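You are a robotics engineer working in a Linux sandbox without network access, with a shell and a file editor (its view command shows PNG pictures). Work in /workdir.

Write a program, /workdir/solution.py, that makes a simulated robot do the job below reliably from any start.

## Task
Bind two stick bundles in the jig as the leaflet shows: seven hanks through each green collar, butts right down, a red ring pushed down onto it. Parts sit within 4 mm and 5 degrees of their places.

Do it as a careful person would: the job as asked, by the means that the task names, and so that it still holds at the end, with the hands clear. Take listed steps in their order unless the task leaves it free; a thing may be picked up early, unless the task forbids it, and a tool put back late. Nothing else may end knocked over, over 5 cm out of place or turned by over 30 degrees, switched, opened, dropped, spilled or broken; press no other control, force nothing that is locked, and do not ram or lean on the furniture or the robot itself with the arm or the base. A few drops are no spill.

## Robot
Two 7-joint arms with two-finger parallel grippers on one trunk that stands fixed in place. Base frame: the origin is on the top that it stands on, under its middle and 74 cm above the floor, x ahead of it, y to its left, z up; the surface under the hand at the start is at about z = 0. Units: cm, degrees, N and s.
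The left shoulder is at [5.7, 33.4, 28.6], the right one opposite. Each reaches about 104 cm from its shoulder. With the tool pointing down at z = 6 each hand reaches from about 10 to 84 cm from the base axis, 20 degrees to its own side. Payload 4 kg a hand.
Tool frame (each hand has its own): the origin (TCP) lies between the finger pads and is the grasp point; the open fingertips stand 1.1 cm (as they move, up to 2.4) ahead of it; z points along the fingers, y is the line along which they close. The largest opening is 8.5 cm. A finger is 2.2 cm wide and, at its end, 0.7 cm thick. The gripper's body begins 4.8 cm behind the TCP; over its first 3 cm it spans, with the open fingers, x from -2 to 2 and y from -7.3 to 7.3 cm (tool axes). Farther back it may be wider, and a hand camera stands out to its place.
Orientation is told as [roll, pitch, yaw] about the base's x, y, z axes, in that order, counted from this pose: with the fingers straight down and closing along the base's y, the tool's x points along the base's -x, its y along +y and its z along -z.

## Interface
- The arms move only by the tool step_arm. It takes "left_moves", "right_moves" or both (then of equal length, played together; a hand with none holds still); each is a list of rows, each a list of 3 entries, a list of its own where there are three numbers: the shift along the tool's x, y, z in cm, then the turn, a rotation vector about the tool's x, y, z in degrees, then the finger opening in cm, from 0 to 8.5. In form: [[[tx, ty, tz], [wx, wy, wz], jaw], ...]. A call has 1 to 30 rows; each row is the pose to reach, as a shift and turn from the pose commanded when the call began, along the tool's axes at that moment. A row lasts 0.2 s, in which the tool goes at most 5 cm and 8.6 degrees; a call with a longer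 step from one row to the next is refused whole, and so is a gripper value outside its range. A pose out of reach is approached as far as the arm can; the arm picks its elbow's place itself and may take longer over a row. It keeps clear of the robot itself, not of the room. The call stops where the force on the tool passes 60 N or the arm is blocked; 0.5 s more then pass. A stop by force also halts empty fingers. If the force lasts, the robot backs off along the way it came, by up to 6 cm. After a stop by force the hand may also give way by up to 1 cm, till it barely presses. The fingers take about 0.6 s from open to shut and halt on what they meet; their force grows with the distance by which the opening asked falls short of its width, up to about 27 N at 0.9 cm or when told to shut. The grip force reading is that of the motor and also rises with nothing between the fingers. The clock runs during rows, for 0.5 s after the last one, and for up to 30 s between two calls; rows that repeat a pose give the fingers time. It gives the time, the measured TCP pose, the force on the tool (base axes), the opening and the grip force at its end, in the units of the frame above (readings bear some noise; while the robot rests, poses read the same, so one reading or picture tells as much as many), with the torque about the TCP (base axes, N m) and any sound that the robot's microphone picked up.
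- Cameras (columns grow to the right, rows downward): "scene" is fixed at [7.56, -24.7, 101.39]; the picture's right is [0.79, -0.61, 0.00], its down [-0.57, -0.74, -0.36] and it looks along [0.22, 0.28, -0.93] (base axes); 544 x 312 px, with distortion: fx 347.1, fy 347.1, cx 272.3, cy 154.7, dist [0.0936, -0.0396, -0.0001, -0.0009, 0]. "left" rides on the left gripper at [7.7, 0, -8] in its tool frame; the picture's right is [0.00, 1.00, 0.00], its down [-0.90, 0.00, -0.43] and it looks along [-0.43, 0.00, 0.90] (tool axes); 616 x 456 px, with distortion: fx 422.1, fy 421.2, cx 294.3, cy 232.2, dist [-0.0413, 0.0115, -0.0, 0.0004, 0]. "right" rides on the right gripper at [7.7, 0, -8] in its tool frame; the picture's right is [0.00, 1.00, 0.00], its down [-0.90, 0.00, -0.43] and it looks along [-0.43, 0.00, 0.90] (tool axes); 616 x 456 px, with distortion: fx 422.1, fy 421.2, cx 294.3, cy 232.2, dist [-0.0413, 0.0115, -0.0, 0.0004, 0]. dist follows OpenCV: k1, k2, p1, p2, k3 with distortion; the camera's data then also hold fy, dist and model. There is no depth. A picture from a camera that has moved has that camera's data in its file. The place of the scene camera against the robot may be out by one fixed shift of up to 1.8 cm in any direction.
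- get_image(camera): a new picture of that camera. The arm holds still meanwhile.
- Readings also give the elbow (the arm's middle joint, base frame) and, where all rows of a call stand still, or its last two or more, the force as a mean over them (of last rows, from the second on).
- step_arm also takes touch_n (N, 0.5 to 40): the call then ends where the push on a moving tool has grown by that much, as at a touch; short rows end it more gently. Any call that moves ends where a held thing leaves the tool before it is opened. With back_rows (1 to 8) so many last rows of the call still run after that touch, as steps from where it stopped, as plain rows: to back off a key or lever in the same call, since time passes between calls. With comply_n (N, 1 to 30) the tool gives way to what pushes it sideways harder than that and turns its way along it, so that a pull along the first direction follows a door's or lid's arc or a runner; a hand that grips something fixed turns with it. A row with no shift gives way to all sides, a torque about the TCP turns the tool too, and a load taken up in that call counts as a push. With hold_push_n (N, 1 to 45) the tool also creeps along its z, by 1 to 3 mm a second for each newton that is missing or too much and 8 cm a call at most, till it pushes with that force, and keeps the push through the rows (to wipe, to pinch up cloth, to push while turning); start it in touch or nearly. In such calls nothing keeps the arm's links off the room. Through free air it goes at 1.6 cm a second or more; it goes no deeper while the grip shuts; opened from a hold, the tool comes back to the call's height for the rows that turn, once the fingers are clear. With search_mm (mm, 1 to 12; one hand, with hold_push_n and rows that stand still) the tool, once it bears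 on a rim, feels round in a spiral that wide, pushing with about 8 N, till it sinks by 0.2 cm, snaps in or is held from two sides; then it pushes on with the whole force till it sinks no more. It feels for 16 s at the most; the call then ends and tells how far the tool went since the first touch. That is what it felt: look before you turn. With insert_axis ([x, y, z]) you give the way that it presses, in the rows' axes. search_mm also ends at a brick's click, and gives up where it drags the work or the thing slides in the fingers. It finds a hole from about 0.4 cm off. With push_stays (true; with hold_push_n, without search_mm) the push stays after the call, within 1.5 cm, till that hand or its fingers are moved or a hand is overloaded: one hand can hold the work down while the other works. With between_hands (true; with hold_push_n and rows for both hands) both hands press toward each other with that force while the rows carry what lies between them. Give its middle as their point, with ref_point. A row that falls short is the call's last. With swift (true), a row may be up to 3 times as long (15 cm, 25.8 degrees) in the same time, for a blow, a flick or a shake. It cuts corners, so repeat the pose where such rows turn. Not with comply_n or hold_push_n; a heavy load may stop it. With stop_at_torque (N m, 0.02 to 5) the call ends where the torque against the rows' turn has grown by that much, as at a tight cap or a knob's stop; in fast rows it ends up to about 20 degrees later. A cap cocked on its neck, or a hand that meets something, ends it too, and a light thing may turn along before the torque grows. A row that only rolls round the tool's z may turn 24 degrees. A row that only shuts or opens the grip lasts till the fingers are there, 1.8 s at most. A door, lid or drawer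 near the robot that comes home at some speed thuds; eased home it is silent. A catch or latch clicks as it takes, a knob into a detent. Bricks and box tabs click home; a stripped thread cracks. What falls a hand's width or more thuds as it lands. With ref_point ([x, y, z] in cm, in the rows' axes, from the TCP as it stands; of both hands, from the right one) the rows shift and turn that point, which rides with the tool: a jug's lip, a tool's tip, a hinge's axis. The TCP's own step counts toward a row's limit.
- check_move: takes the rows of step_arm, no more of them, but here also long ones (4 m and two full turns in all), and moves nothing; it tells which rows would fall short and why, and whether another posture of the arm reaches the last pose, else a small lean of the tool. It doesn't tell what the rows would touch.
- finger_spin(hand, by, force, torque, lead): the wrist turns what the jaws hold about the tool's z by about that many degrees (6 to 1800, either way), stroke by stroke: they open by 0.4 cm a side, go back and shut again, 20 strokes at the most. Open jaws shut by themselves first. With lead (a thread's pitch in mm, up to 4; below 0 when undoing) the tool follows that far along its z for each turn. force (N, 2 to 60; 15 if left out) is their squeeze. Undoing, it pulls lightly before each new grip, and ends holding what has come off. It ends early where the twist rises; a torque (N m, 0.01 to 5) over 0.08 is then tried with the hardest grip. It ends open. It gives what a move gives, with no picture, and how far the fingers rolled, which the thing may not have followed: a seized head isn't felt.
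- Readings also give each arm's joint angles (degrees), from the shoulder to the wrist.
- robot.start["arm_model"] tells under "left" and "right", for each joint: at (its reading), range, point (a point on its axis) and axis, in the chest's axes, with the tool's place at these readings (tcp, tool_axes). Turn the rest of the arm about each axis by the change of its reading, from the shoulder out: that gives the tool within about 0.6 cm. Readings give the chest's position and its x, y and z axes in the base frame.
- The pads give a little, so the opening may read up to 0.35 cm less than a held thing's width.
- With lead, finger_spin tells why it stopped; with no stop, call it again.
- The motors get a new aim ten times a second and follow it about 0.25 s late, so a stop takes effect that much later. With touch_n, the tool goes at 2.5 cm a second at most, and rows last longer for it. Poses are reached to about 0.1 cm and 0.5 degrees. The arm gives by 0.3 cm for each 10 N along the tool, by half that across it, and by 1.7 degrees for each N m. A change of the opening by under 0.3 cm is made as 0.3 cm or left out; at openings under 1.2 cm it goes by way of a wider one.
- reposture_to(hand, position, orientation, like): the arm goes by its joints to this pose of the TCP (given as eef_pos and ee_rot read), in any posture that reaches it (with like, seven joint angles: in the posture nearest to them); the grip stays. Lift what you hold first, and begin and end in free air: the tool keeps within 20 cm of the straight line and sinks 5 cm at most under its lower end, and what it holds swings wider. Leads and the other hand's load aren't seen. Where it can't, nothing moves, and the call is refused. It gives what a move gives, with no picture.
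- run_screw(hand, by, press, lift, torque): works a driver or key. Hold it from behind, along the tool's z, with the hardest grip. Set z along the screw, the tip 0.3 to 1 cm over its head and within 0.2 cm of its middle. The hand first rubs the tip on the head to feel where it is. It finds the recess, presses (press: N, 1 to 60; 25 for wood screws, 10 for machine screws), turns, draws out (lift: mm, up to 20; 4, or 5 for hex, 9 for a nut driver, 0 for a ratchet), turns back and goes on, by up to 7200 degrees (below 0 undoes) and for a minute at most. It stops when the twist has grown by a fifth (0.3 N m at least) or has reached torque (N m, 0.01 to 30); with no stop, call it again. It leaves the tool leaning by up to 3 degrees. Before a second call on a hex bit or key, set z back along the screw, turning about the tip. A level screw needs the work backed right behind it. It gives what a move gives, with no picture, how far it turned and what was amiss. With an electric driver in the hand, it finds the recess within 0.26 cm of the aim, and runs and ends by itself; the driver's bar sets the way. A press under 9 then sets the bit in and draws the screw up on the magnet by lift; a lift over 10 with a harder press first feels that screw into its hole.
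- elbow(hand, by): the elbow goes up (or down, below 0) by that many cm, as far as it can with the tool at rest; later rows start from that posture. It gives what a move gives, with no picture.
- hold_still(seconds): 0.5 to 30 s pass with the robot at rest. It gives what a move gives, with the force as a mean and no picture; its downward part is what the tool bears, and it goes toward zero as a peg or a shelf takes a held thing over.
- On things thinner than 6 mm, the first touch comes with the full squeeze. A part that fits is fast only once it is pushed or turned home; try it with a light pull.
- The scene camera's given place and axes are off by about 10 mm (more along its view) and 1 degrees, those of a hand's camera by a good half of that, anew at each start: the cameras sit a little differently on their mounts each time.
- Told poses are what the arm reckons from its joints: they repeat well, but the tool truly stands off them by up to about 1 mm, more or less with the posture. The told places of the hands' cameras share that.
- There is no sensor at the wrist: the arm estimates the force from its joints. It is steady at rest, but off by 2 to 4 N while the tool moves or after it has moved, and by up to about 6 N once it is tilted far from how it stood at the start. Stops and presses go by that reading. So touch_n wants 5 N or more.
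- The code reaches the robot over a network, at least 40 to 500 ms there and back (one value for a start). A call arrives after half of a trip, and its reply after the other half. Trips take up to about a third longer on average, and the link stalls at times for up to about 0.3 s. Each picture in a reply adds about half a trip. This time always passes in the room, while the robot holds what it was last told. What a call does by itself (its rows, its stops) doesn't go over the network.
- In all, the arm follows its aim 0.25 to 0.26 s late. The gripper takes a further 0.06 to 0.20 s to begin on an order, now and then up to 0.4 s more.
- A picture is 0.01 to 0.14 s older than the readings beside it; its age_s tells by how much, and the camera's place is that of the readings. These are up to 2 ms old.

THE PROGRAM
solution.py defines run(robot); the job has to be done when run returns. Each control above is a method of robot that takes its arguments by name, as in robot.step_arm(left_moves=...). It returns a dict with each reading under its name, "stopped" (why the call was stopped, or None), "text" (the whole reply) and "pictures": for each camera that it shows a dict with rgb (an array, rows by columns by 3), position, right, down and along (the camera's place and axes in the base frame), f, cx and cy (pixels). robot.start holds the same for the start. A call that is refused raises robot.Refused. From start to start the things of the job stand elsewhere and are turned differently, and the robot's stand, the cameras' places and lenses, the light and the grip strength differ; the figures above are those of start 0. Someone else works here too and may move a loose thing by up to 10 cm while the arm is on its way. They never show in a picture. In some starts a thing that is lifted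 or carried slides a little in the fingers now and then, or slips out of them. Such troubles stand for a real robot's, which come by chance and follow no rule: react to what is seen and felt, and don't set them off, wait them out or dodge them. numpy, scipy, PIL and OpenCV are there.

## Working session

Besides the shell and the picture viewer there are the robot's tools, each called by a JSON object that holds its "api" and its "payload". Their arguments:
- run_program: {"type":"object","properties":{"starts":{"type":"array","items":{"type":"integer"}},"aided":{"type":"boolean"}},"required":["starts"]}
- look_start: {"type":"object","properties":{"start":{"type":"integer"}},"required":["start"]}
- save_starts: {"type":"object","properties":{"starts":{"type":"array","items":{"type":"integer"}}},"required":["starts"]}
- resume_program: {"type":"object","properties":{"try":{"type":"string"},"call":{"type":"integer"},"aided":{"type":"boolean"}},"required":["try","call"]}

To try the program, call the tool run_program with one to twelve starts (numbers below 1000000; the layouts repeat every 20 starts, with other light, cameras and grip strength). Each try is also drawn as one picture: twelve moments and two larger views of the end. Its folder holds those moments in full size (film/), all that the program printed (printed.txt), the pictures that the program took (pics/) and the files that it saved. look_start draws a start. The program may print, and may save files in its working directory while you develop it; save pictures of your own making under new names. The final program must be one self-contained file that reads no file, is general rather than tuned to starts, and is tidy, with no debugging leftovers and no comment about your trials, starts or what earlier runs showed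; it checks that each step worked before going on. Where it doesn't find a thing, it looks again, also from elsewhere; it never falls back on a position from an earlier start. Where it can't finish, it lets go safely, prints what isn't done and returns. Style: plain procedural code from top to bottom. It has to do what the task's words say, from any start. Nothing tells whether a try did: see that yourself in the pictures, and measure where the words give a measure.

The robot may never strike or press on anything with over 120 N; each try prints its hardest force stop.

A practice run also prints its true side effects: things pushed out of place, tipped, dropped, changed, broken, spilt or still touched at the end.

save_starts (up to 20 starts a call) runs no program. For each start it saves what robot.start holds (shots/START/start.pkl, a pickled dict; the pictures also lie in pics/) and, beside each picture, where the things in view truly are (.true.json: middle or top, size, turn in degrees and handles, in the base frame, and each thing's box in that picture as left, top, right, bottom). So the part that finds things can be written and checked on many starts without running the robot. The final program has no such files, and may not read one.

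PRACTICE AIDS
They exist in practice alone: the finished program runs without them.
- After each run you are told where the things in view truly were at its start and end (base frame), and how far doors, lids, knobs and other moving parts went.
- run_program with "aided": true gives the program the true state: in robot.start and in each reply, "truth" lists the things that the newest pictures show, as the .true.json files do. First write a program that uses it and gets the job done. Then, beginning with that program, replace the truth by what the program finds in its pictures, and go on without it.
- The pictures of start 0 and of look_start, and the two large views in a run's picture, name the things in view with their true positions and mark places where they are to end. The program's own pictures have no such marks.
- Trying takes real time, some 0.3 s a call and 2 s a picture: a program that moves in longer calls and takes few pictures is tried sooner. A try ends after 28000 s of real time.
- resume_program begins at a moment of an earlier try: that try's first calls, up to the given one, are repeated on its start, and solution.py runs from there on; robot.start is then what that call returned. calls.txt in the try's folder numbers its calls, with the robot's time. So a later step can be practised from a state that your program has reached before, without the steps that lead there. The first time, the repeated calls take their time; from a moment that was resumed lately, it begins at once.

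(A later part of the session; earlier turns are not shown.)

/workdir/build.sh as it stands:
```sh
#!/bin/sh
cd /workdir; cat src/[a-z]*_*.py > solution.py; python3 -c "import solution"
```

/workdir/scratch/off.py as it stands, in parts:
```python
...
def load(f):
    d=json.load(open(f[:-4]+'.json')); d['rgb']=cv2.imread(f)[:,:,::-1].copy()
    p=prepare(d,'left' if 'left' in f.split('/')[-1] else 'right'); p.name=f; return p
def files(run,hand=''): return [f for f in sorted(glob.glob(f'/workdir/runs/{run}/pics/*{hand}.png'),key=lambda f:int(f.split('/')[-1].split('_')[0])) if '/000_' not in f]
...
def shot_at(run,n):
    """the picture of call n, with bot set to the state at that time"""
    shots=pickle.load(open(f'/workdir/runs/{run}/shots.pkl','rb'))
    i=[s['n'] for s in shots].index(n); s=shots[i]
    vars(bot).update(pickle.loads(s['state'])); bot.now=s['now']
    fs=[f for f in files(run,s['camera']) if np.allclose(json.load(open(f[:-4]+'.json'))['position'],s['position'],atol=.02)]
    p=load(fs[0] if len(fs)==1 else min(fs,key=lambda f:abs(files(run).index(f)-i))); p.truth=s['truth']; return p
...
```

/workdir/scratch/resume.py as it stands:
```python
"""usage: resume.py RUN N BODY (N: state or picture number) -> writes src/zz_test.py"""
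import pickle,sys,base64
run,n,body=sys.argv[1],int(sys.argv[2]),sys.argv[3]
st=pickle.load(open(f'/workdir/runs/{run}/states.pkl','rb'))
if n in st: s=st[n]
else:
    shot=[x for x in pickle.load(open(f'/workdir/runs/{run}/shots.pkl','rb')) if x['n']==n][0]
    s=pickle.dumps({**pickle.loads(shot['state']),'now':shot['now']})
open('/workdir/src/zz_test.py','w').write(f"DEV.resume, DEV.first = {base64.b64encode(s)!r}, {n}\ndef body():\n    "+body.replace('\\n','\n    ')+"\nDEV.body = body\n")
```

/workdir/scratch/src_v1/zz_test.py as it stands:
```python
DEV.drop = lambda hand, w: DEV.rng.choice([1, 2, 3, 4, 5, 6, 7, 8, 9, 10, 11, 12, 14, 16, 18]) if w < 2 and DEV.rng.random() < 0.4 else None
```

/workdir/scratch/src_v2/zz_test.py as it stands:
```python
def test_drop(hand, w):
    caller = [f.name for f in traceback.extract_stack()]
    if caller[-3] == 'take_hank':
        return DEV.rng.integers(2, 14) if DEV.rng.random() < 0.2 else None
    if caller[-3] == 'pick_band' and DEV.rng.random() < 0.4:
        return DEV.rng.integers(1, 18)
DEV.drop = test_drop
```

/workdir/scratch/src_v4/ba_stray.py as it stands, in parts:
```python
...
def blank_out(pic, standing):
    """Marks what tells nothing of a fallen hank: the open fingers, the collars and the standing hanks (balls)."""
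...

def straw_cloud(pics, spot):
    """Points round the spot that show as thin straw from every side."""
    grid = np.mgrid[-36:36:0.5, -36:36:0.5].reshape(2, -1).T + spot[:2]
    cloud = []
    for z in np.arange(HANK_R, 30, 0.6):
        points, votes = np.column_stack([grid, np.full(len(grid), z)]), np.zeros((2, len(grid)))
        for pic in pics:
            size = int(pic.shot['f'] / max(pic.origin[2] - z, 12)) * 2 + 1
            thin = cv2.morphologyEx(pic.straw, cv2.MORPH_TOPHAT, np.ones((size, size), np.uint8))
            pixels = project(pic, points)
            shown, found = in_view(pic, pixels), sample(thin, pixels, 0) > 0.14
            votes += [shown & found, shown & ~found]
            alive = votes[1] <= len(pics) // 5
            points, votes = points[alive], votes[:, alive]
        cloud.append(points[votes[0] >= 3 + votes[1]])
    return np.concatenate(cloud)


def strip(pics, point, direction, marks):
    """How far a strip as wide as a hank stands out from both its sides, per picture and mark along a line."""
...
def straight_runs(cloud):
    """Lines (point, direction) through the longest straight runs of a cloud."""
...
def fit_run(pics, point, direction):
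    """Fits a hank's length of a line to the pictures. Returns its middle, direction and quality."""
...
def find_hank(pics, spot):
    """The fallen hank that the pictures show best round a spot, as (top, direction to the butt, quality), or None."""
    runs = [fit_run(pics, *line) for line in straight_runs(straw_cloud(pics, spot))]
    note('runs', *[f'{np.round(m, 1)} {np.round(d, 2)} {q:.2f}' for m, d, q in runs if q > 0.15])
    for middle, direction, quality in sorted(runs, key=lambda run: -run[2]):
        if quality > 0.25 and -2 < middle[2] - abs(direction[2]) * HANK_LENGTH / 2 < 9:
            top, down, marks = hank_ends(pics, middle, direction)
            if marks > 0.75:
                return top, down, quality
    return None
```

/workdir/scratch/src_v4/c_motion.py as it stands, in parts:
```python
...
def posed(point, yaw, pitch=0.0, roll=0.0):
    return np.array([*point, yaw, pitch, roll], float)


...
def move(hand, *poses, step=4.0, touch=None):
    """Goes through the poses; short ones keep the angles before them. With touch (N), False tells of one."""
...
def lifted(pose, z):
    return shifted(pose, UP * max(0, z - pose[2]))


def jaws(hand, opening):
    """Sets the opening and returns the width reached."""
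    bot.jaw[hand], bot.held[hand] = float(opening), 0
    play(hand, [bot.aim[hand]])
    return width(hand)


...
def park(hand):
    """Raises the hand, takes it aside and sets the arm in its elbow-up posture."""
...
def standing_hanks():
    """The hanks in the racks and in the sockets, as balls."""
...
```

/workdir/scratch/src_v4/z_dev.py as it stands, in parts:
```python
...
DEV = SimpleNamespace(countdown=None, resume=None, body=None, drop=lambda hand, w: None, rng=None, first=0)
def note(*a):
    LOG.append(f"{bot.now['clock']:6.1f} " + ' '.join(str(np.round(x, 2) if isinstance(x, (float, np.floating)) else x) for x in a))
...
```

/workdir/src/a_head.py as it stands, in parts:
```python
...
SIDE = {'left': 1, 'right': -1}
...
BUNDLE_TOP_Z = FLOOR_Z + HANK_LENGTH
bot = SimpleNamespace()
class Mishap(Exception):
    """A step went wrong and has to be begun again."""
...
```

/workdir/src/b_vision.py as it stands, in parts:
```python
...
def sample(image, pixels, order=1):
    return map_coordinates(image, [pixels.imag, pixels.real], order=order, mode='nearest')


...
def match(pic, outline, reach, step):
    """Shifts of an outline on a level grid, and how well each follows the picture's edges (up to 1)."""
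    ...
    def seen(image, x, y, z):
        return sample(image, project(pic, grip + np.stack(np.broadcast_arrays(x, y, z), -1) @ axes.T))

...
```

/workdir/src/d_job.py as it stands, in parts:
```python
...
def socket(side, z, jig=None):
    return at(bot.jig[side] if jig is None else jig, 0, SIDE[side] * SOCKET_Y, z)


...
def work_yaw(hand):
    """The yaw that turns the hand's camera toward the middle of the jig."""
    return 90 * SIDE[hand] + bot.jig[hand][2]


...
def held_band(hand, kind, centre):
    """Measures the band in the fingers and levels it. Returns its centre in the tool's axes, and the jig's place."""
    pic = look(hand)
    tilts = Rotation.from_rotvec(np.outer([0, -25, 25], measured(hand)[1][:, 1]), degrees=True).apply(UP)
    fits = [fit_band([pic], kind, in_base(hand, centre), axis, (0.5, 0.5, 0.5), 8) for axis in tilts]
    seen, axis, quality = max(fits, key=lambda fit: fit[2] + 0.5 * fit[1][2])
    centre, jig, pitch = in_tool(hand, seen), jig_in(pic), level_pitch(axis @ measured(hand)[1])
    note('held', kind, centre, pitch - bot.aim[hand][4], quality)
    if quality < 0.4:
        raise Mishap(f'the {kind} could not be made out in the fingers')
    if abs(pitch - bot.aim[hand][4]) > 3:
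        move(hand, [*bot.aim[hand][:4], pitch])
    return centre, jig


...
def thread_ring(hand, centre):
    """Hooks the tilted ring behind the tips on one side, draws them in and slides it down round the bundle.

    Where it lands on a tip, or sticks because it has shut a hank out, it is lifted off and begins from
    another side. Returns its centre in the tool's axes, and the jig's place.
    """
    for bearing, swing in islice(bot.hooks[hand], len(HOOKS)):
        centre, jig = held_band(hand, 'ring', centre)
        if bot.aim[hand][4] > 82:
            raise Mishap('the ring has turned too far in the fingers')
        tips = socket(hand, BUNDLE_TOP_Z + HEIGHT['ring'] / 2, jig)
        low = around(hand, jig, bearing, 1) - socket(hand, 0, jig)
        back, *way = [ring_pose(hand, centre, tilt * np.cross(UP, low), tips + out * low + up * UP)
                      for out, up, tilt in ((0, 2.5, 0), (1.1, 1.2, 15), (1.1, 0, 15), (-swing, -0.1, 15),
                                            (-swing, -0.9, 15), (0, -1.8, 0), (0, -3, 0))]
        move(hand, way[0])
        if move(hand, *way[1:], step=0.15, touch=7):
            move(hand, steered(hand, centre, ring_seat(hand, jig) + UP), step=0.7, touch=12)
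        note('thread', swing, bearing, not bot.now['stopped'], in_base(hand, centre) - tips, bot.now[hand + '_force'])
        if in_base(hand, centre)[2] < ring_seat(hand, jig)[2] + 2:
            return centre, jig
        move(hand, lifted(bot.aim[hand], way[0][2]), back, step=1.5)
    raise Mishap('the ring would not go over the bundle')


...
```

View /workdir/scratch/a.png

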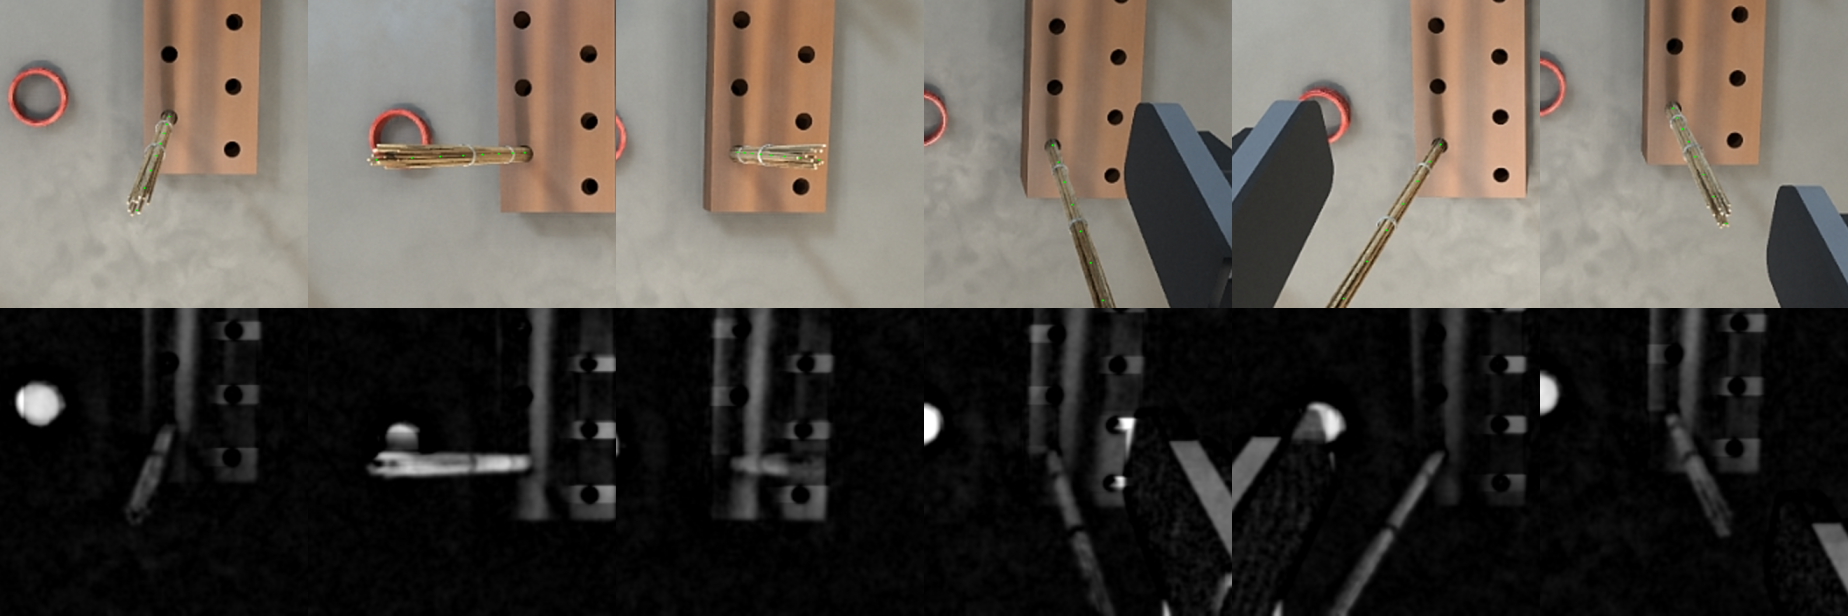

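```bash
cd /workdir; nproc; cat > scratch/cases.py <<'E'
import sys; sys.path.insert(0,'/workdir/scratch')
from off import *
import os
def cases():
    out=[]
    for f in sorted(glob.glob('/workdir/runs/0*/log.txt')):
        run=f.split('/')[-2]
        if not os.path.exists(f'/workdir/runs/{run}/shots.pkl'): continue
        ns=[];k=0
        for l in open(f):
            m=re.match(r' *#(\d+) pic',l)
            if m: ns.append(int(m.group(1)))
            elif 'MISHAP' in l or '# state' in l or ' hank ' in l: ns=[]
            elif 'EVENT found' in l:
                v=[float(x) for x in re.findall(r'-?\d+\.\d*',l.split('found')[1])]
                if len(ns)>=5 and k<3: out.append((run,ns[:9],v)); k+=1
                ns=[]
    return out
if __name__=='__main__':
    c=cases(); print(len(c)); print(' '.join(f"{r}:{n[0]}:{len(n)}{'' if v else '!'}" for r,n,v in c))
E
python3 scratch/cases.py
```

```text
2
56
016_start117:164:9 016_start117:227:5 018_start116:135:5 018_start116:176:5 018_start116:217:5 018_start117:150:9 018_start117:213:5 018_start117:255:5 018_start118:196:5 018_start118:237:5 018_start118:278:5 019_start116:163:9 019_start116:236:5 019_start116:311:5 019_start118:168:5 019_start118:227:5 019_start118:289:9 020_start119:261:5 020_start119:323:5 020_start119:402:9 020_start120:289:5 020_start121:311:5 020_start121:370:5 020_start122:220:5 023_start123:145:5 023_start123:191:5 023_start123:232:5 023_start124:346:5 023_start124:404:9 023_start125:238:5 023_start125:312:9 023_start125:369:9 023_start126:134:5 023_start126:214:5 023_start126:387:5 023_start128:257:5 023_start128:372:5 023_start128:450:5 024_start129:236:5 024_start134:259:5 024_start136:212:5 029_start144:206:5 029_start144:346:5 031_start153:168:5 031_start156:205:9 038_start165:368:5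 041_start167:165:5 041_start170:210:5 041_start170:251:5 041_start186:192:9 049_start210:209:9! 049_start210:255:9! 049_start210:413:9! 049_start214:162:5 049_start216:222:5 049_start216:264:5
```

```bash
cd /workdir; cat > scratch/mkcases.py <<'E'
import sys; sys.path.insert(0,'/workdir/scratch')
from cases import *
import warnings; warnings.simplefilter('ignore')
out=[];cache={}
for run,ns,v in cases():
    if run not in cache:
        shots=pickle.load(open(f'/workdir/runs/{run}/shots.pkl','rb')); fs=files(run); pos=np.array([json.load(open(f[:-4]+'.json'))['position'] for f in fs]); cache={run:(shots,fs,pos)}
    shots,fs,pos=cache[run]; names=[]
    for n in ns:
        i=[s['n'] for s in shots].index(n); s=shots[i]
        ok=[j for j in range(len(fs)) if s['camera'] in fs[j].split('/')[-1] and np.allclose(pos[j],s['position'],atol=.02)]
        names.append(fs[min(ok,key=lambda j:abs(j-i))])
    if not v: top,down=np.array([35.8,-30.75,25.8]),np.array([1.2,.9,-25])/25.05
    else: top,down=np.array(v[:3]),np.array(v[3:6])
    out.append(dict(run=run,n=ns[0],names=names,state=s['state'],top=top,down=down/np.linalg.norm(down)))
pickle.dump(out,open('/workdir/scratch/cases.pkl','wb'))
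E
python3 scratch/mkcases.py; cat > scratch/t.py <<'E'
import sys; sys.path.insert(0,'/workdir/scratch')
from off import *
import warnings; warnings.simplefilter('ignore')
W=[(-.75,2.5,-1.5),(0,1,-1),(.5,.5,-1),(1,0,-1),(-.75,2.25,-1.5)]
last=None
for c in pickle.load(open('/workdir/scratch/cases.pkl','rb')):
    if c['run']==last: continue
    last=c['run']
    vars(bot).update(pickle.loads(c['state'])); pics=[load(f) for f in c['names'][:5]]
    try: st=standing_hanks()
    except Exception as e: st=np.zeros((0,4))
    r=[]
    for w in W:
        for p in pics: blank_out(p,st); p.straw=cv2.GaussianBlur(p.log@np.float32(w),(0,0),1.)
        v=strip(pics,c['top'],c['down'],np.arange(1,24,.5)).compressed(); r.append('%.2f/%.2f'%(np.percentile(v,20),np.median(v)))
    print(c['run'][4:],*r,round(c['down'][2],1))
E
python3 scratch/t.py
```

```text
start117 0.16/0.23 0.04/0.10 -0.01/0.08 -0.07/0.05 0.12/0.20 -1.0
start116 0.21/0.25 0.17/0.18 0.22/0.24 0.27/0.30 0.17/0.18 0.0
start117 0.12/0.24 0.01/0.10 -0.03/0.06 -0.10/0.04 0.09/0.19 -1.0
start118 0.25/0.28 0.19/0.21 0.25/0.28 0.31/0.35 0.19/0.21 0.0
start116 0.21/0.23 0.15/0.18 0.20/0.24 0.25/0.30 0.15/0.17 0.0
start118 0.23/0.26 0.18/0.19 0.24/0.25 0.30/0.32 0.17/0.19 0.0
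start119 0.24/0.26 0.14/0.17 0.19/0.23 0.23/0.28 0.14/0.18 0.0
start120 0.24/0.26 0.15/0.18 0.20/0.24 0.26/0.30 0.15/0.18 0.0
start121 0.22/0.25 0.11/0.13 0.13/0.17 0.16/0.20 0.13/0.15 -0.0
start122 0.24/0.26 0.17/0.19 0.23/0.26 0.28/0.32 0.17/0.19 0.0
start123 0.24/0.26 0.17/0.19 0.21/0.24 0.26/0.30 0.17/0.20 0.0
start124 0.21/0.23 0.10/0.11 0.11/0.13 0.12/0.15 0.13/0.14 0.0
start125 0.22/0.26 0.16/0.18 0.21/0.24 0.26/0.30 0.17/0.19 0.0
start126 0.19/0.24 0.01/0.05 -0.05/0.01 -0.12/-0.03 0.07/0.15 -1.0
start128 0.26/0.29 0.09/0.15 0.11/0.20 0.13/0.24 0.11/0.16 0.2
start129 0.27/0.31 0.04/0.15 -0.01/0.20 -0.06/0.24 0.12/0.16 -0.1
start134 0.25/0.26 0.14/0.16 0.18/0.21 0.22/0.25 0.15/0.17 0.0
start136 0.25/0.27 0.18/0.19 0.23/0.25 0.29/0.31 0.17/0.19 0.0
start144 0.25/0.27 0.17/0.19 0.23/0.25 0.28/0.30 0.17/0.20 0.0
start153 0.22/0.28 0.17/0.19 0.22/0.25 0.27/0.31 0.16/0.19 0.0
start156 0.11/0.15 -0.01/0.06 -0.07/0.02 -0.13/-0.01 0.08/0.14 -1.0
start165 0.25/0.28 0.15/0.18 0.20/0.22 0.24/0.27 0.16/0.19 -0.0
start167 0.24/0.27 0.18/0.20 0.25/0.28 0.31/0.35 0.17/0.20 0.0
start170 0.23/0.25 0.17/0.19 0.22/0.26 0.28/0.32 0.18/0.19 0.0
start186 0.19/0.28 0.01/0.08 -0.04/0.04 -0.06/0.04 0.08/0.16 -0.3
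start210 -0.08/-0.00 -0.08/-0.01 -0.15/-0.02 -0.20/-0.05 -0.11/-0.00 -1.0
start214 0.24/0.27 0.10/0.16 0.13/0.21 0.16/0.26 0.10/0.16 -0.1
start216 0.24/0.26 0.16/0.17 0.21/0.23 0.26/0.29 0.15/0.17 0.0
```

```bash
cd /workdir; cat > scratch/t.py <<'E'
import os; os.environ['OMP_NUM_THREADS']='1'; os.environ['OPENBLAS_NUM_THREADS']='1'
import sys; sys.path.insert(0,'/workdir/scratch')
import off; from off import *
import warnings; warnings.simplefilter('ignore'); cv2.setNumThreads(1)
off.note=lambda *a:None
W=[(-.75,2.5,-1.5),(-1.5,5,-3),(-1.1,3.3,-2.2),(-1.5,4.5,-3)]
def one(c):
    vars(bot).update(pickle.loads(c['state'])); pics=[load(f) for f in c['names']]
    try: st=standing_hanks()
    except Exception as e: st=np.zeros((0,4))
    r=[]; spot=c['top']+12*c['down']+[3,-4,0]
    for w in W:
        for p in pics: blank_out(p,st); p.straw=cv2.GaussianBlur(p.log@np.float32(w),(0,0),1.)
        f=find_hank(pics,spot)
        r.append('   none  ' if f is None else '%4.1f q%.2f'%(max(np.linalg.norm(f[0]-c['top']),np.linalg.norm(f[0]+25*f[1]-c['top']-25*c['down'])),f[2]))
    return f"{c['run'][:3]}_{c['run'][9:]}:{c['n']} {len(pics)} {c['down'][2]:4.1f} "+' | '.join(r)
if __name__=='__main__':
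    from multiprocessing import Pool
    C=pickle.load(open('/workdir/scratch/cases.pkl','rb')); seen=set(); D=[]
    for c in C:
        if abs(c['down'][2])>.12 or len(c['names'])>5 or c['run'] not in seen and len(seen)%3==0: D.append(c)
        seen.add(c['run'])
    print(len(D))
    for l in Pool(2).imap(one,D): print(l,flush=True)
E
timeout 560 python3 scratch/t.py
```

```text
25
016_117:164 9 -1.0  0.1 q0.74 |  0.1 q0.90 |  0.2 q0.84 |  0.2 q0.91
018_117:150 9 -1.0  0.1 q0.72 |  0.2 q0.90 |  0.2 q0.78 |  0.4 q0.86
018_118:196 5  0.0  0.2 q0.91 |  0.3 q1.00 |  0.2 q0.93 |  0.3 q0.98
019_116:163 9  0.0  0.1 q0.89 |  0.1 q0.99 |  0.3 q0.90 |  0.2 q0.97
019_118:289 9 -1.0  0.0 q0.54 |  0.1 q0.78 |  0.3 q0.54 |  0.4 q0.61
020_119:261 5  0.0  0.1 q0.90 |  0.1 q0.99 |  0.3 q0.91 |  0.3 q0.97
020_119:402 9 -0.8    none   |    none   |    none   |    none  
020_122:220 5  0.0  0.2 q0.88 |  0.3 q0.99 |  0.5 q0.92 |  0.1 q0.98
023_124:404 9 -1.0  0.1 q0.74 |  0.2 q0.90 |  0.1 q0.69 |  0.1 q0.78
023_125:238 5  0.0  0.1 q0.86 |  0.3 q0.99 |  0.3 q0.91 |  0.3 q0.97
023_125:312 9 -1.0  0.1 q0.71 |  0.1 q0.90 |  0.1 q0.68 |  0.2 q0.77
023_125:369 9 -1.0  0.1 q0.77 |  0.2 q0.93 |  0.2 q0.77 |  0.2 q0.86
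023_126:134 5 -1.0  0.1 q0.78 |  0.1 q0.94 |  0.2 q0.66 |  0.1 q0.75
023_128:257 5  0.2  0.1 q0.91 |  0.3 q1.00 |  0.3 q0.81 |  0.3 q0.91
023_128:450 5  0.2  0.0 q0.91 |  0.2 q1.00 |  0.3 q0.82 |  0.4 q0.92
024_129:236 5 -0.1  0.1 q0.94 |  0.1 q1.00 |  0.4 q0.82 |  0.3 q0.92
029_144:206 5  0.0  0.2 q0.90 |  0.1 q1.00 |  0.1 q0.92 |  0.2 q0.97
031_156:205 9 -1.0  0.1 q0.56 |  0.2 q0.83 |  0.3 q0.73 |  0.3 q0.83
038_165:368 5 -0.0  0.2 q0.91 |  0.3 q1.00 |  0.4 q0.93 |  0.4 q0.98
041_186:192 9 -0.3  0.2 q0.66 |  0.3 q0.72 |  0.3 q0.61 |  0.3 q0.66
049_210:209 9 -1.0    none   |  2.1 q0.72 |  2.2 q0.67 |  2.2 q0.77
049_210:255 9 -1.0    none   |  0.3 q0.71 |  0.2 q0.72 |  0.3 q0.80
049_210:413 9 -1.0    none   |  0.3 q0.71 |  0.2 q0.72 |  0.3 q0.80
049_214:162 5 -0.1  0.2 q0.86 |  0.3 q0.96 |  0.5 q0.79 |  0.6 q0.88
049_216:222 5  0.0  0.1 q0.88 |  0.1 q0.99 |  0.2 q0.89 |  0.1 q0.96
```

```bash
cd /workdir; python3 - <<'E'
p='src/ba_stray.py'; s=open(p).read()
s=s.replace('''def straw_cloud(pics, spot):
    """Points round the spot that show as thin straw from every side."""''','''def straw_cloud(pics, spot, contrast):
    """Points round the spot that show as thin straw from every side, with at least that contrast."""''')
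s=s.replace("sample(thin, pixels, 0) > 0.14","sample(thin, pixels, 0) > contrast")
s=s.replace("    runs = [fit_run(pics, *line) for line in straight_runs(straw_cloud(pics, spot))]","    runs = [fit_run(pics, *line) for faint in (0.14, 0.07) for line in straight_runs(straw_cloud(pics, spot, faint))]")
open(p,'w').write(s)
p='scratch/t.py'; s=open(p).read()
s=s.replace("W=[(-.75,2.5,-1.5),(-1.5,5,-3),(-1.1,3.3,-2.2),(-1.5,4.5,-3)]","import time\nW=[(-.75,2.5,-1.5)]").replace("f=find_hank(pics,spot)","t=time.time(); f=find_hank(pics,spot); r.append('%ds'%(time.time()-t))\n        if f is not None and np.linalg.norm(f[0]-c['top'])>.6: r.append(str(f[:2]))")
s=s.replace("if abs(c['down'][2])>.12 or","if True or").replace("for l in Pool(2).imap(one,D): print(l,flush=True)","print('; '.join(l.replace(' | ',' ') for l in Pool(2).imap(one,D)))")
open(p,'w').write(s)
E
timeout 570 python3 scratch/t.py; grep -v 'refine\|step\|repo' runs/020_start119/log.txt | awk '/#402 pic/{f=1} f' | grep -v ' pic ' | head -8 | cut -c1-200
```

```text
56
016_117:164 9 -1.0 4s  0.1 q0.74; 016_117:227 5  0.0 3s  0.2 q0.90; 018_116:135 5  0.0 2s  0.1 q0.81; 018_116:176 5  0.0 1s  0.2 q0.86; 018_116:217 5  0.0 2s  0.1 q0.86; 018_117:150 9 -1.0 4s  0.1 q0.72; 018_117:213 5 -0.0 2s  0.2 q0.94; 018_117:255 5 -0.1 2s  0.2 q0.95; 018_118:196 5  0.0 1s  0.1 q0.91; 018_118:237 5  0.0 2s  0.1 q0.90; 018_118:278 5 -0.0 2s  0.3 q0.90; 019_116:163 9  0.0 4s  0.1 q0.89; 019_116:236 5  0.0 2s  0.1 q0.88; 019_116:311 5  0.0 2s  0.3 q0.90; 019_118:168 5  0.0 2s  0.1 q0.89; 019_118:227 5  0.0 2s  0.1 q0.84; 019_118:289 9 -1.0 4s  0.0 q0.54; 020_119:261 5  0.0 2s  0.1 q0.90; 020_119:323 5  0.0 2s  0.1 q0.89; 020_119:402 9 -0.8 4s    none  ; 020_120:289 5  0.0 2s  0.1 q0.82; 020_121:311 5 -0.0 2s  0.1 q0.87; 020_121:370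 5 -0.0 2s  0.1 q0.86; 020_122:220 5  0.0 3s  0.2 q0.88; 023_123:145 5  0.0 2s  0.1 q0.89; 023_123:191 5  0.0 2s  0.3 q0.85; 023_123:232 5  0.0 2s  0.1 q0.90; 023_124:346 5  0.0 2s  0.2 q0.82; 023_124:404 9 -1.0 7s  0.1 q0.74; 023_125:238 5  0.0 2s  0.1 q0.87; 023_125:312 9 -1.0 7s  0.1 q0.71; 023_125:369 9 -1.0 7s  0.1 q0.77; 023_126:134 5 -1.0 2s  0.1 q0.78; 023_126:214 5  0.0 2s  0.1 q0.83; 023_126:387 5  0.0 3s  0.2 q0.89; 023_128:257 5  0.2 2s  0.1 q0.91; 023_128:372 5  0.0 2s  0.1 q0.89; 023_128:450 5  0.2 3s  0.0 q0.91; 024_129:236 5 -0.1 3s  0.1 q0.94; 024_134:259 5  0.0 2s  0.1 q0.89; 024_136:212 5  0.0 2s  0.1 q0.90; 029_144:206 5  0.0 2s  0.2 q0.90; 029_144:346 5 -0.0 2s  0.1 q0.89; 031_153:168 5  0.0 2s  0.1 q0.81; 031_156:205 9 -1.0 3s  0.1 q0.56; 038_165:368 5 -0.0 2s  0.2 q0.91; 041_167:165 5  0.0 3s  0.1 q0.90; 041_170:210 5  0.0 2s  0.1 q0.88; 041_170:251 5  0.0 3s  0.4 q0.81; 041_186:192 9 -0.3 5s  0.2 q0.66; 049_210:209 9 -1.0 2s (array([ 37.98, -30.79,  25.72]), array([-0.04,  0.03, -1.  ]))  2.2 q0.46; 049_210:255 9 -1.0 3s  0.3 q0.47; 049_210:413 9 -1.0 3s  0.2 q0.47; 049_214:162 5 -0.1 2s  0.2 q0.86; 049_216:222 5  0.0 2s  0.1 q0.88; 049_216:264 5  0.0 2s  0.2 q0.84
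 823.1 runs
 834.2 runs
 848.8 runs
 860.1 runs
 880.1 runs
 891.1 runs [ 56.  -13.7   3.1] [-0.36 -0.04  0.93] 0.22
 909.6 runs
 923.1 runs [38.6 50.6 17.4] [ 0.1  -0.62  0.78] 0.32 [35.5 49.6 18.3] [ 0.19 -0.54  0.82] 0.28 [44.7 49.2 20. ] [-0.06 -0.6   0.8 ] 0.28 [33.4 56.1  8.8] [ 0.19 -0.55  0.81] 0.22 [41.8 47.2 20.2] [-0
```

```bash
cd /workdir; python3 - <<'E'
p='src/d_job.py'; s=open(p).read()
s=s.replace('''        if bot.aim[hand][4] > 82:
            raise Mishap('the ring has turned too far in the fingers')
''','')
s=s.replace('''        raise Mishap(f'the {kind} could not be made out in the fingers')
    if abs(pitch''','''        raise Mishap(f'the {kind} could not be made out in the fingers')
    if abs(pitch - bot.aim[hand][4]) > 30 or abs(pitch) > 82:
        raise Mishap(f'the {kind} has turned too far in the fingers')
    if abs(pitch''')
open(p,'w').write(s)
E
cat > scratch/body.txt <<'E'
side='left'
def truth(label):
    t=bot.robot.get_image(camera='scene')['truth']; c=np.array([34.5,-2.0]); out=[]
    for k in t:
        m=np.array(k.get('middle')); d=m[:2]-c
        if np.linalg.norm(d)<3: out.append((k['name'][:4] if 'name' in k else '', np.round(d,2).tolist()))
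    note('T',label,out)
note(bot.robot.get_image(camera='scene')['truth'][0])
park(side); truth('before')
top = socket(side, BUNDLE_TOP_Z + 0.5); jaws(side,7.5)
for turn, across in ((90, 3.2), (0, 3.0), (60,3.0), (-60,3.0), (0,3.0)):
    pose = posed(top, work_yaw(side) + turn * SIDE[side])
    move(side, lifted(bot.aim[side], 32), lifted(pose, 32)); move(side, pose, step=0.6, touch=10)
    jaws(side, across); truth(f'{turn} shut'); jaws(side, 7.5); move(side, lifted(bot.aim[side], 32)); park(side); truth(f'{turn} open')
E
python3 scratch/resume.py 049_start215 359 "$(python3 -c "print(open('scratch/body.txt').read().strip().replace('\n','\\\\n'))")"; ./build.sh
```

```text
(no output)
```

{"api": "resume_program", "payload": {"try": "049_start215", "call": 359, "aided": true}}

```text
start 215: the program ran to its end; ended at 656 s after 4 calls; force stops 0; side effects: none; picture: runs/050_start215/film.png
truly, at the start (base frame, cm): palm stick hank middle [42.6, 24.5, 13.3], turned -90.0 degrees; palm stick hank middle [42.6, 19.5, 13.3], turned -90.0 degrees; palm stick hank middle [42.6, 14.5, 13.3], turned -90.0 degrees; palm stick hank middle [42.6, 9.5, 13.3], turned -90.0 degrees; palm stick hank middle [37.6, 22.0, 13.3], turned -90.0 degrees; palm stick hank middle [37.6, 17.0, 13.3], turned -90.0 degrees; palm stick hank middle [37.6, 12.0, 13.3], turned -90.0 degrees; green raffia collar middle [21.8, -5.6, 1.4], turned 129.0 degrees; red raffia ring middle [18.8, 11.7, 0.8], turned -30.0 degrees; palm stick hank middle [42.6, -27.5, 13.3], turned -90.0 degrees; palm stick hank middle [42.6, -32.5, 13.3], turned -90.0 degrees; palm stick hank middle [42.6, -37.5, 13.3], turned -90.0 degrees; palm stick hank middle [42.6, -42.5, 13.3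], turned -90.0 degrees; palm stick hank middle [37.6, -30.0, 13.3], turned -90.0 degrees; palm stick hank middle [37.6, -35.0, 13.3], turned -90.0 degrees; palm stick hank middle [37.6, -40.0, 13.3], turned -90.0 degrees
truly, at the end (base frame, cm): palm stick hank middle [33.3, -1.4, 13.7], turned -90.0 degrees; palm stick hank middle [34.5, -0.6, 13.7], turned -90.0 degrees; palm stick hank middle [35.7, -1.3, 13.7], turned -90.0 degrees; palm stick hank middle [34.5, -2.0, 13.7], turned -90.0 degrees; palm stick hank middle [33.4, -2.6, 13.7], turned -90.0 degrees; palm stick hank middle [34.5, -3.3, 13.7], turned -90.0 degrees; palm stick hank middle [35.6, -2.7, 13.7], turned -90.0 degrees; green raffia collar middle [34.5, -1.9, 4.8], turned 128.0 degrees; red raffia ring middle [34.5, -1.9, 7.0], turned -140.0 degrees; palm stick hank middle [34.5, -16.0, 13.7], turned -90.0 degrees; palm stick hank middle [35.7, -16.7, 13.7], turned -89.0 degrees; palm stick hank middle [34.6, -17.4, 13.7], turned -90.0 degrees; palm stick hank middle [33.3, -16.6, 13.7], turned -90.0 degrees; palm stick hank middle [35.7, -15.3, 13.7], turned -90.0 degrees; palm stick hank middle [34.5, -14.6, 13.7], turned -90.0 degrees; palm stick hank middle [33.2, -15.3, 13.7], turned -90.0 degrees
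ent call last):
  File "solution.py", line 1618, in run
    DEV.body()
    ~~~~~~~~^^
  File "solution.py", line 1636, in body
    park(side); truth('before')
                ~~~~~^^^^^^^^^^
  File "solution.py", line 1632, in truth
    m=np.array(k.get('middle')); d=m[:2]-c
                                   ~^^^^
IndexError: too many indices for array: array is 0-dimensional, but 1 were indexed
```

```bash
cd /workdir; grep -v '^ *#' runs/050_start215/log.txt | tr -d "'(),"| cut -c1-260
```

```text
 649.7 {name: palm stick hank centre: [33.3 -1.4 13.7] size: [1.2 1.2 25.0] yaw: -90.0 tilt: 0 foot_top_z: [1.2 26.2]}
Traceback most recent call last:
  File "solution.py" line 1618 in run
    DEV.body
    ~~~~~~~~^^
  File "solution.py" line 1636 in body
    parkside; truthbefore
                ~~~~~^^^^^^^^^^
  File "solution.py" line 1632 in truth
    m=np.arrayk.getmiddle; d=m[:2]-c
                                   ~^^^^
IndexError: too many indices for array: array is 0-dimensional but 1 were indexed
```

```bash
cd /workdir; sed -i "s/k.get('middle')/k['centre']/; /^note(bot.robot/d; s/, (60,3.0), (-60,3.0), (0,3.0))/)/" scratch/body.txt; python3 scratch/resume.py 049_start215 359 "$(python3 -c "print(open('scratch/body.txt').read().strip().replace('\n','\\\\n'))")"; ./build.sh
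```

```text
(no output)
```

{"api": "resume_program", "payload": {"try": "049_start215", "call": 359, "aided": true}}

```text
start 215: the program ran to its end; ended at 695 s after 22 calls; force stops 0; side effects: none; picture: runs/051_start215/film.png
truly, at the start (base frame, cm): palm stick hank middle [42.6, 24.5, 13.3], turned -90.0 degrees; palm stick hank middle [42.6, 19.5, 13.3], turned -90.0 degrees; palm stick hank middle [42.6, 14.5, 13.3], turned -90.0 degrees; palm stick hank middle [42.6, 9.5, 13.3], turned -90.0 degrees; palm stick hank middle [37.6, 22.0, 13.3], turned -90.0 degrees; palm stick hank middle [37.6, 17.0, 13.3], turned -90.0 degrees; palm stick hank middle [37.6, 12.0, 13.3], turned -90.0 degrees; green raffia collar middle [21.8, -5.6, 1.4], turned 129.0 degrees; red raffia ring middle [18.8, 11.7, 0.8], turned -30.0 degrees; palm stick hank middle [42.6, -27.5, 13.3], turned -90.0 degrees; palm stick hank middle [42.6, -32.5, 13.3], turned -90.0 degrees; palm stick hank middle [42.6, -37.5, 13.3], turned -90.0 degrees; palm stick hank middle [42.6, -42.5, 13.3], turned -90.0 degrees; palm stick hank middle [37.6, -30.0, 13.3], turned -90.0 degrees; palm stick hank middle [37.6, -35.0, 13.3], turned -90.0 degrees; palm stick hank middle [37.6, -40.0, 13.3], turned -90.0 degrees
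truly, at the end (base frame, cm): palm stick hank middle [33.4, -1.3, 13.7], turned -90.0 degrees; palm stick hank middle [34.5, -0.6, 13.7], turned -90.0 degrees; palm stick hank middle [35.9, -1.3, 13.7], turned -90.0 degrees; palm stick hank middle [34.5, -2.0, 13.7], turned -90.0 degrees; palm stick hank middle [33.4, -2.6, 13.7], turned -90.0 degrees; palm stick hank middle [34.5, -3.4, 13.7], turned -90.0 degrees; palm stick hank middle [35.7, -2.7, 13.7], turned -90.0 degrees; green raffia collar middle [34.5, -2.0, 4.8], turned 128.0 degrees; red raffia ring middle [34.5, -2.0, 7.0], turned -139.0 degrees; palm stick hank middle [34.5, -16.0, 13.7], turned -90.0 degrees; palm stick hank middle [35.7, -16.7, 13.7], turned -89.0 degrees; palm stick hank middle [34.6, -17.4, 13.7], turned -90.0 degrees; palm stick hank middle [33.3, -16.6, 13.7], turned -90.0 degrees; palm stick hank middle [35.7, -15.3, 13.7], turned -90.0 degrees; palm stick hank middle [34.5, -14.6, 13.7], turned -90.0 degrees; palm stick hank middle [33.2, -15.3, 13.7], turned -90.0 degrees
```

```bash
cd /workdir; grep -v '^ *#' runs/051_start215/log.txt | tr -d "'(),"| sed 's/palm //g' | cut -c1-260
```

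```text
 655.4 T before [[-1.2 0.6] [0.0 1.4] [1.2 0.7] [0.0 0.0] [-1.1 -0.6] [0.0 -1.3] [1.1 -0.7] gree [0.0 0.1] red  [0.0 0.1]]
 665.6 T 90 shut [[-1.2 0.6] [0.0 1.3] [1.2 0.7] [0.0 0.0] [-1.1 -0.6] [0.0 -1.2] [1.1 -0.7] gree [0.0 0.1] red  [0.0 0.1]]
 678.4 T 90 open [[-1.2 0.6] [0.0 1.5] [1.2 0.7] [0.0 0.0] [-1.1 -0.6] [0.0 -1.4] [1.1 -0.7] gree [0.0 0.1] red  [0.0 0.1]]
 686.1 T 0 shut [[-1.1 0.7] [0.0 1.5] [1.0 0.7] [0.0 0.0] [-1.1 -0.6] [0.0 -1.4] [1.0 -0.7] gree [0.0 0.1] red  [0.0 0.1]]
 694.2 T 0 open [[-1.1 0.7] [0.0 1.4] [1.4 0.7] [0.0 0.0] [-1.1 -0.6] [0.0 -1.4] [1.2 -0.7] gree [0.0 0.0] red  [0.0 0.0]]
```

```bash
cd /workdir; cat > src/zz_test.py <<'E'
def lean_note(side, label):
    t = bot.robot.get_image(camera='scene').get('truth') or []
    c = socket(side, 0)[:2]
    P = np.array([k['centre'][:2] for k in t if 'hank' in k['name'] and np.linalg.norm(k['centre'][:2] - c) < 3]).reshape(-1, 2)
    c = np.round(c * 2) / 2
    r = np.linalg.norm(P - c, axis=1); b = np.degrees(np.arctan2(-SIDE[side] * (P - c)[:, 1], (P - c)[:, 0])) % 360
    note('LEAN', side, label, ' '.join(f'{bb:.0f}:{rr:.1f}' for bb, rr in sorted(zip(b * (r > .7), r))))
_attempt = attempt
def attempt(step, side, **k):
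    if step is fit_ring:
        park(bot.working); lean_note(side, 'before')
        if DEV.rng.random() < 0.5:
            _attempt(straighten, side); park(side); lean_note(side, 'gathered')
    return _attempt(step, side, **k)
E
./build.sh
```

```text
(no output)
```

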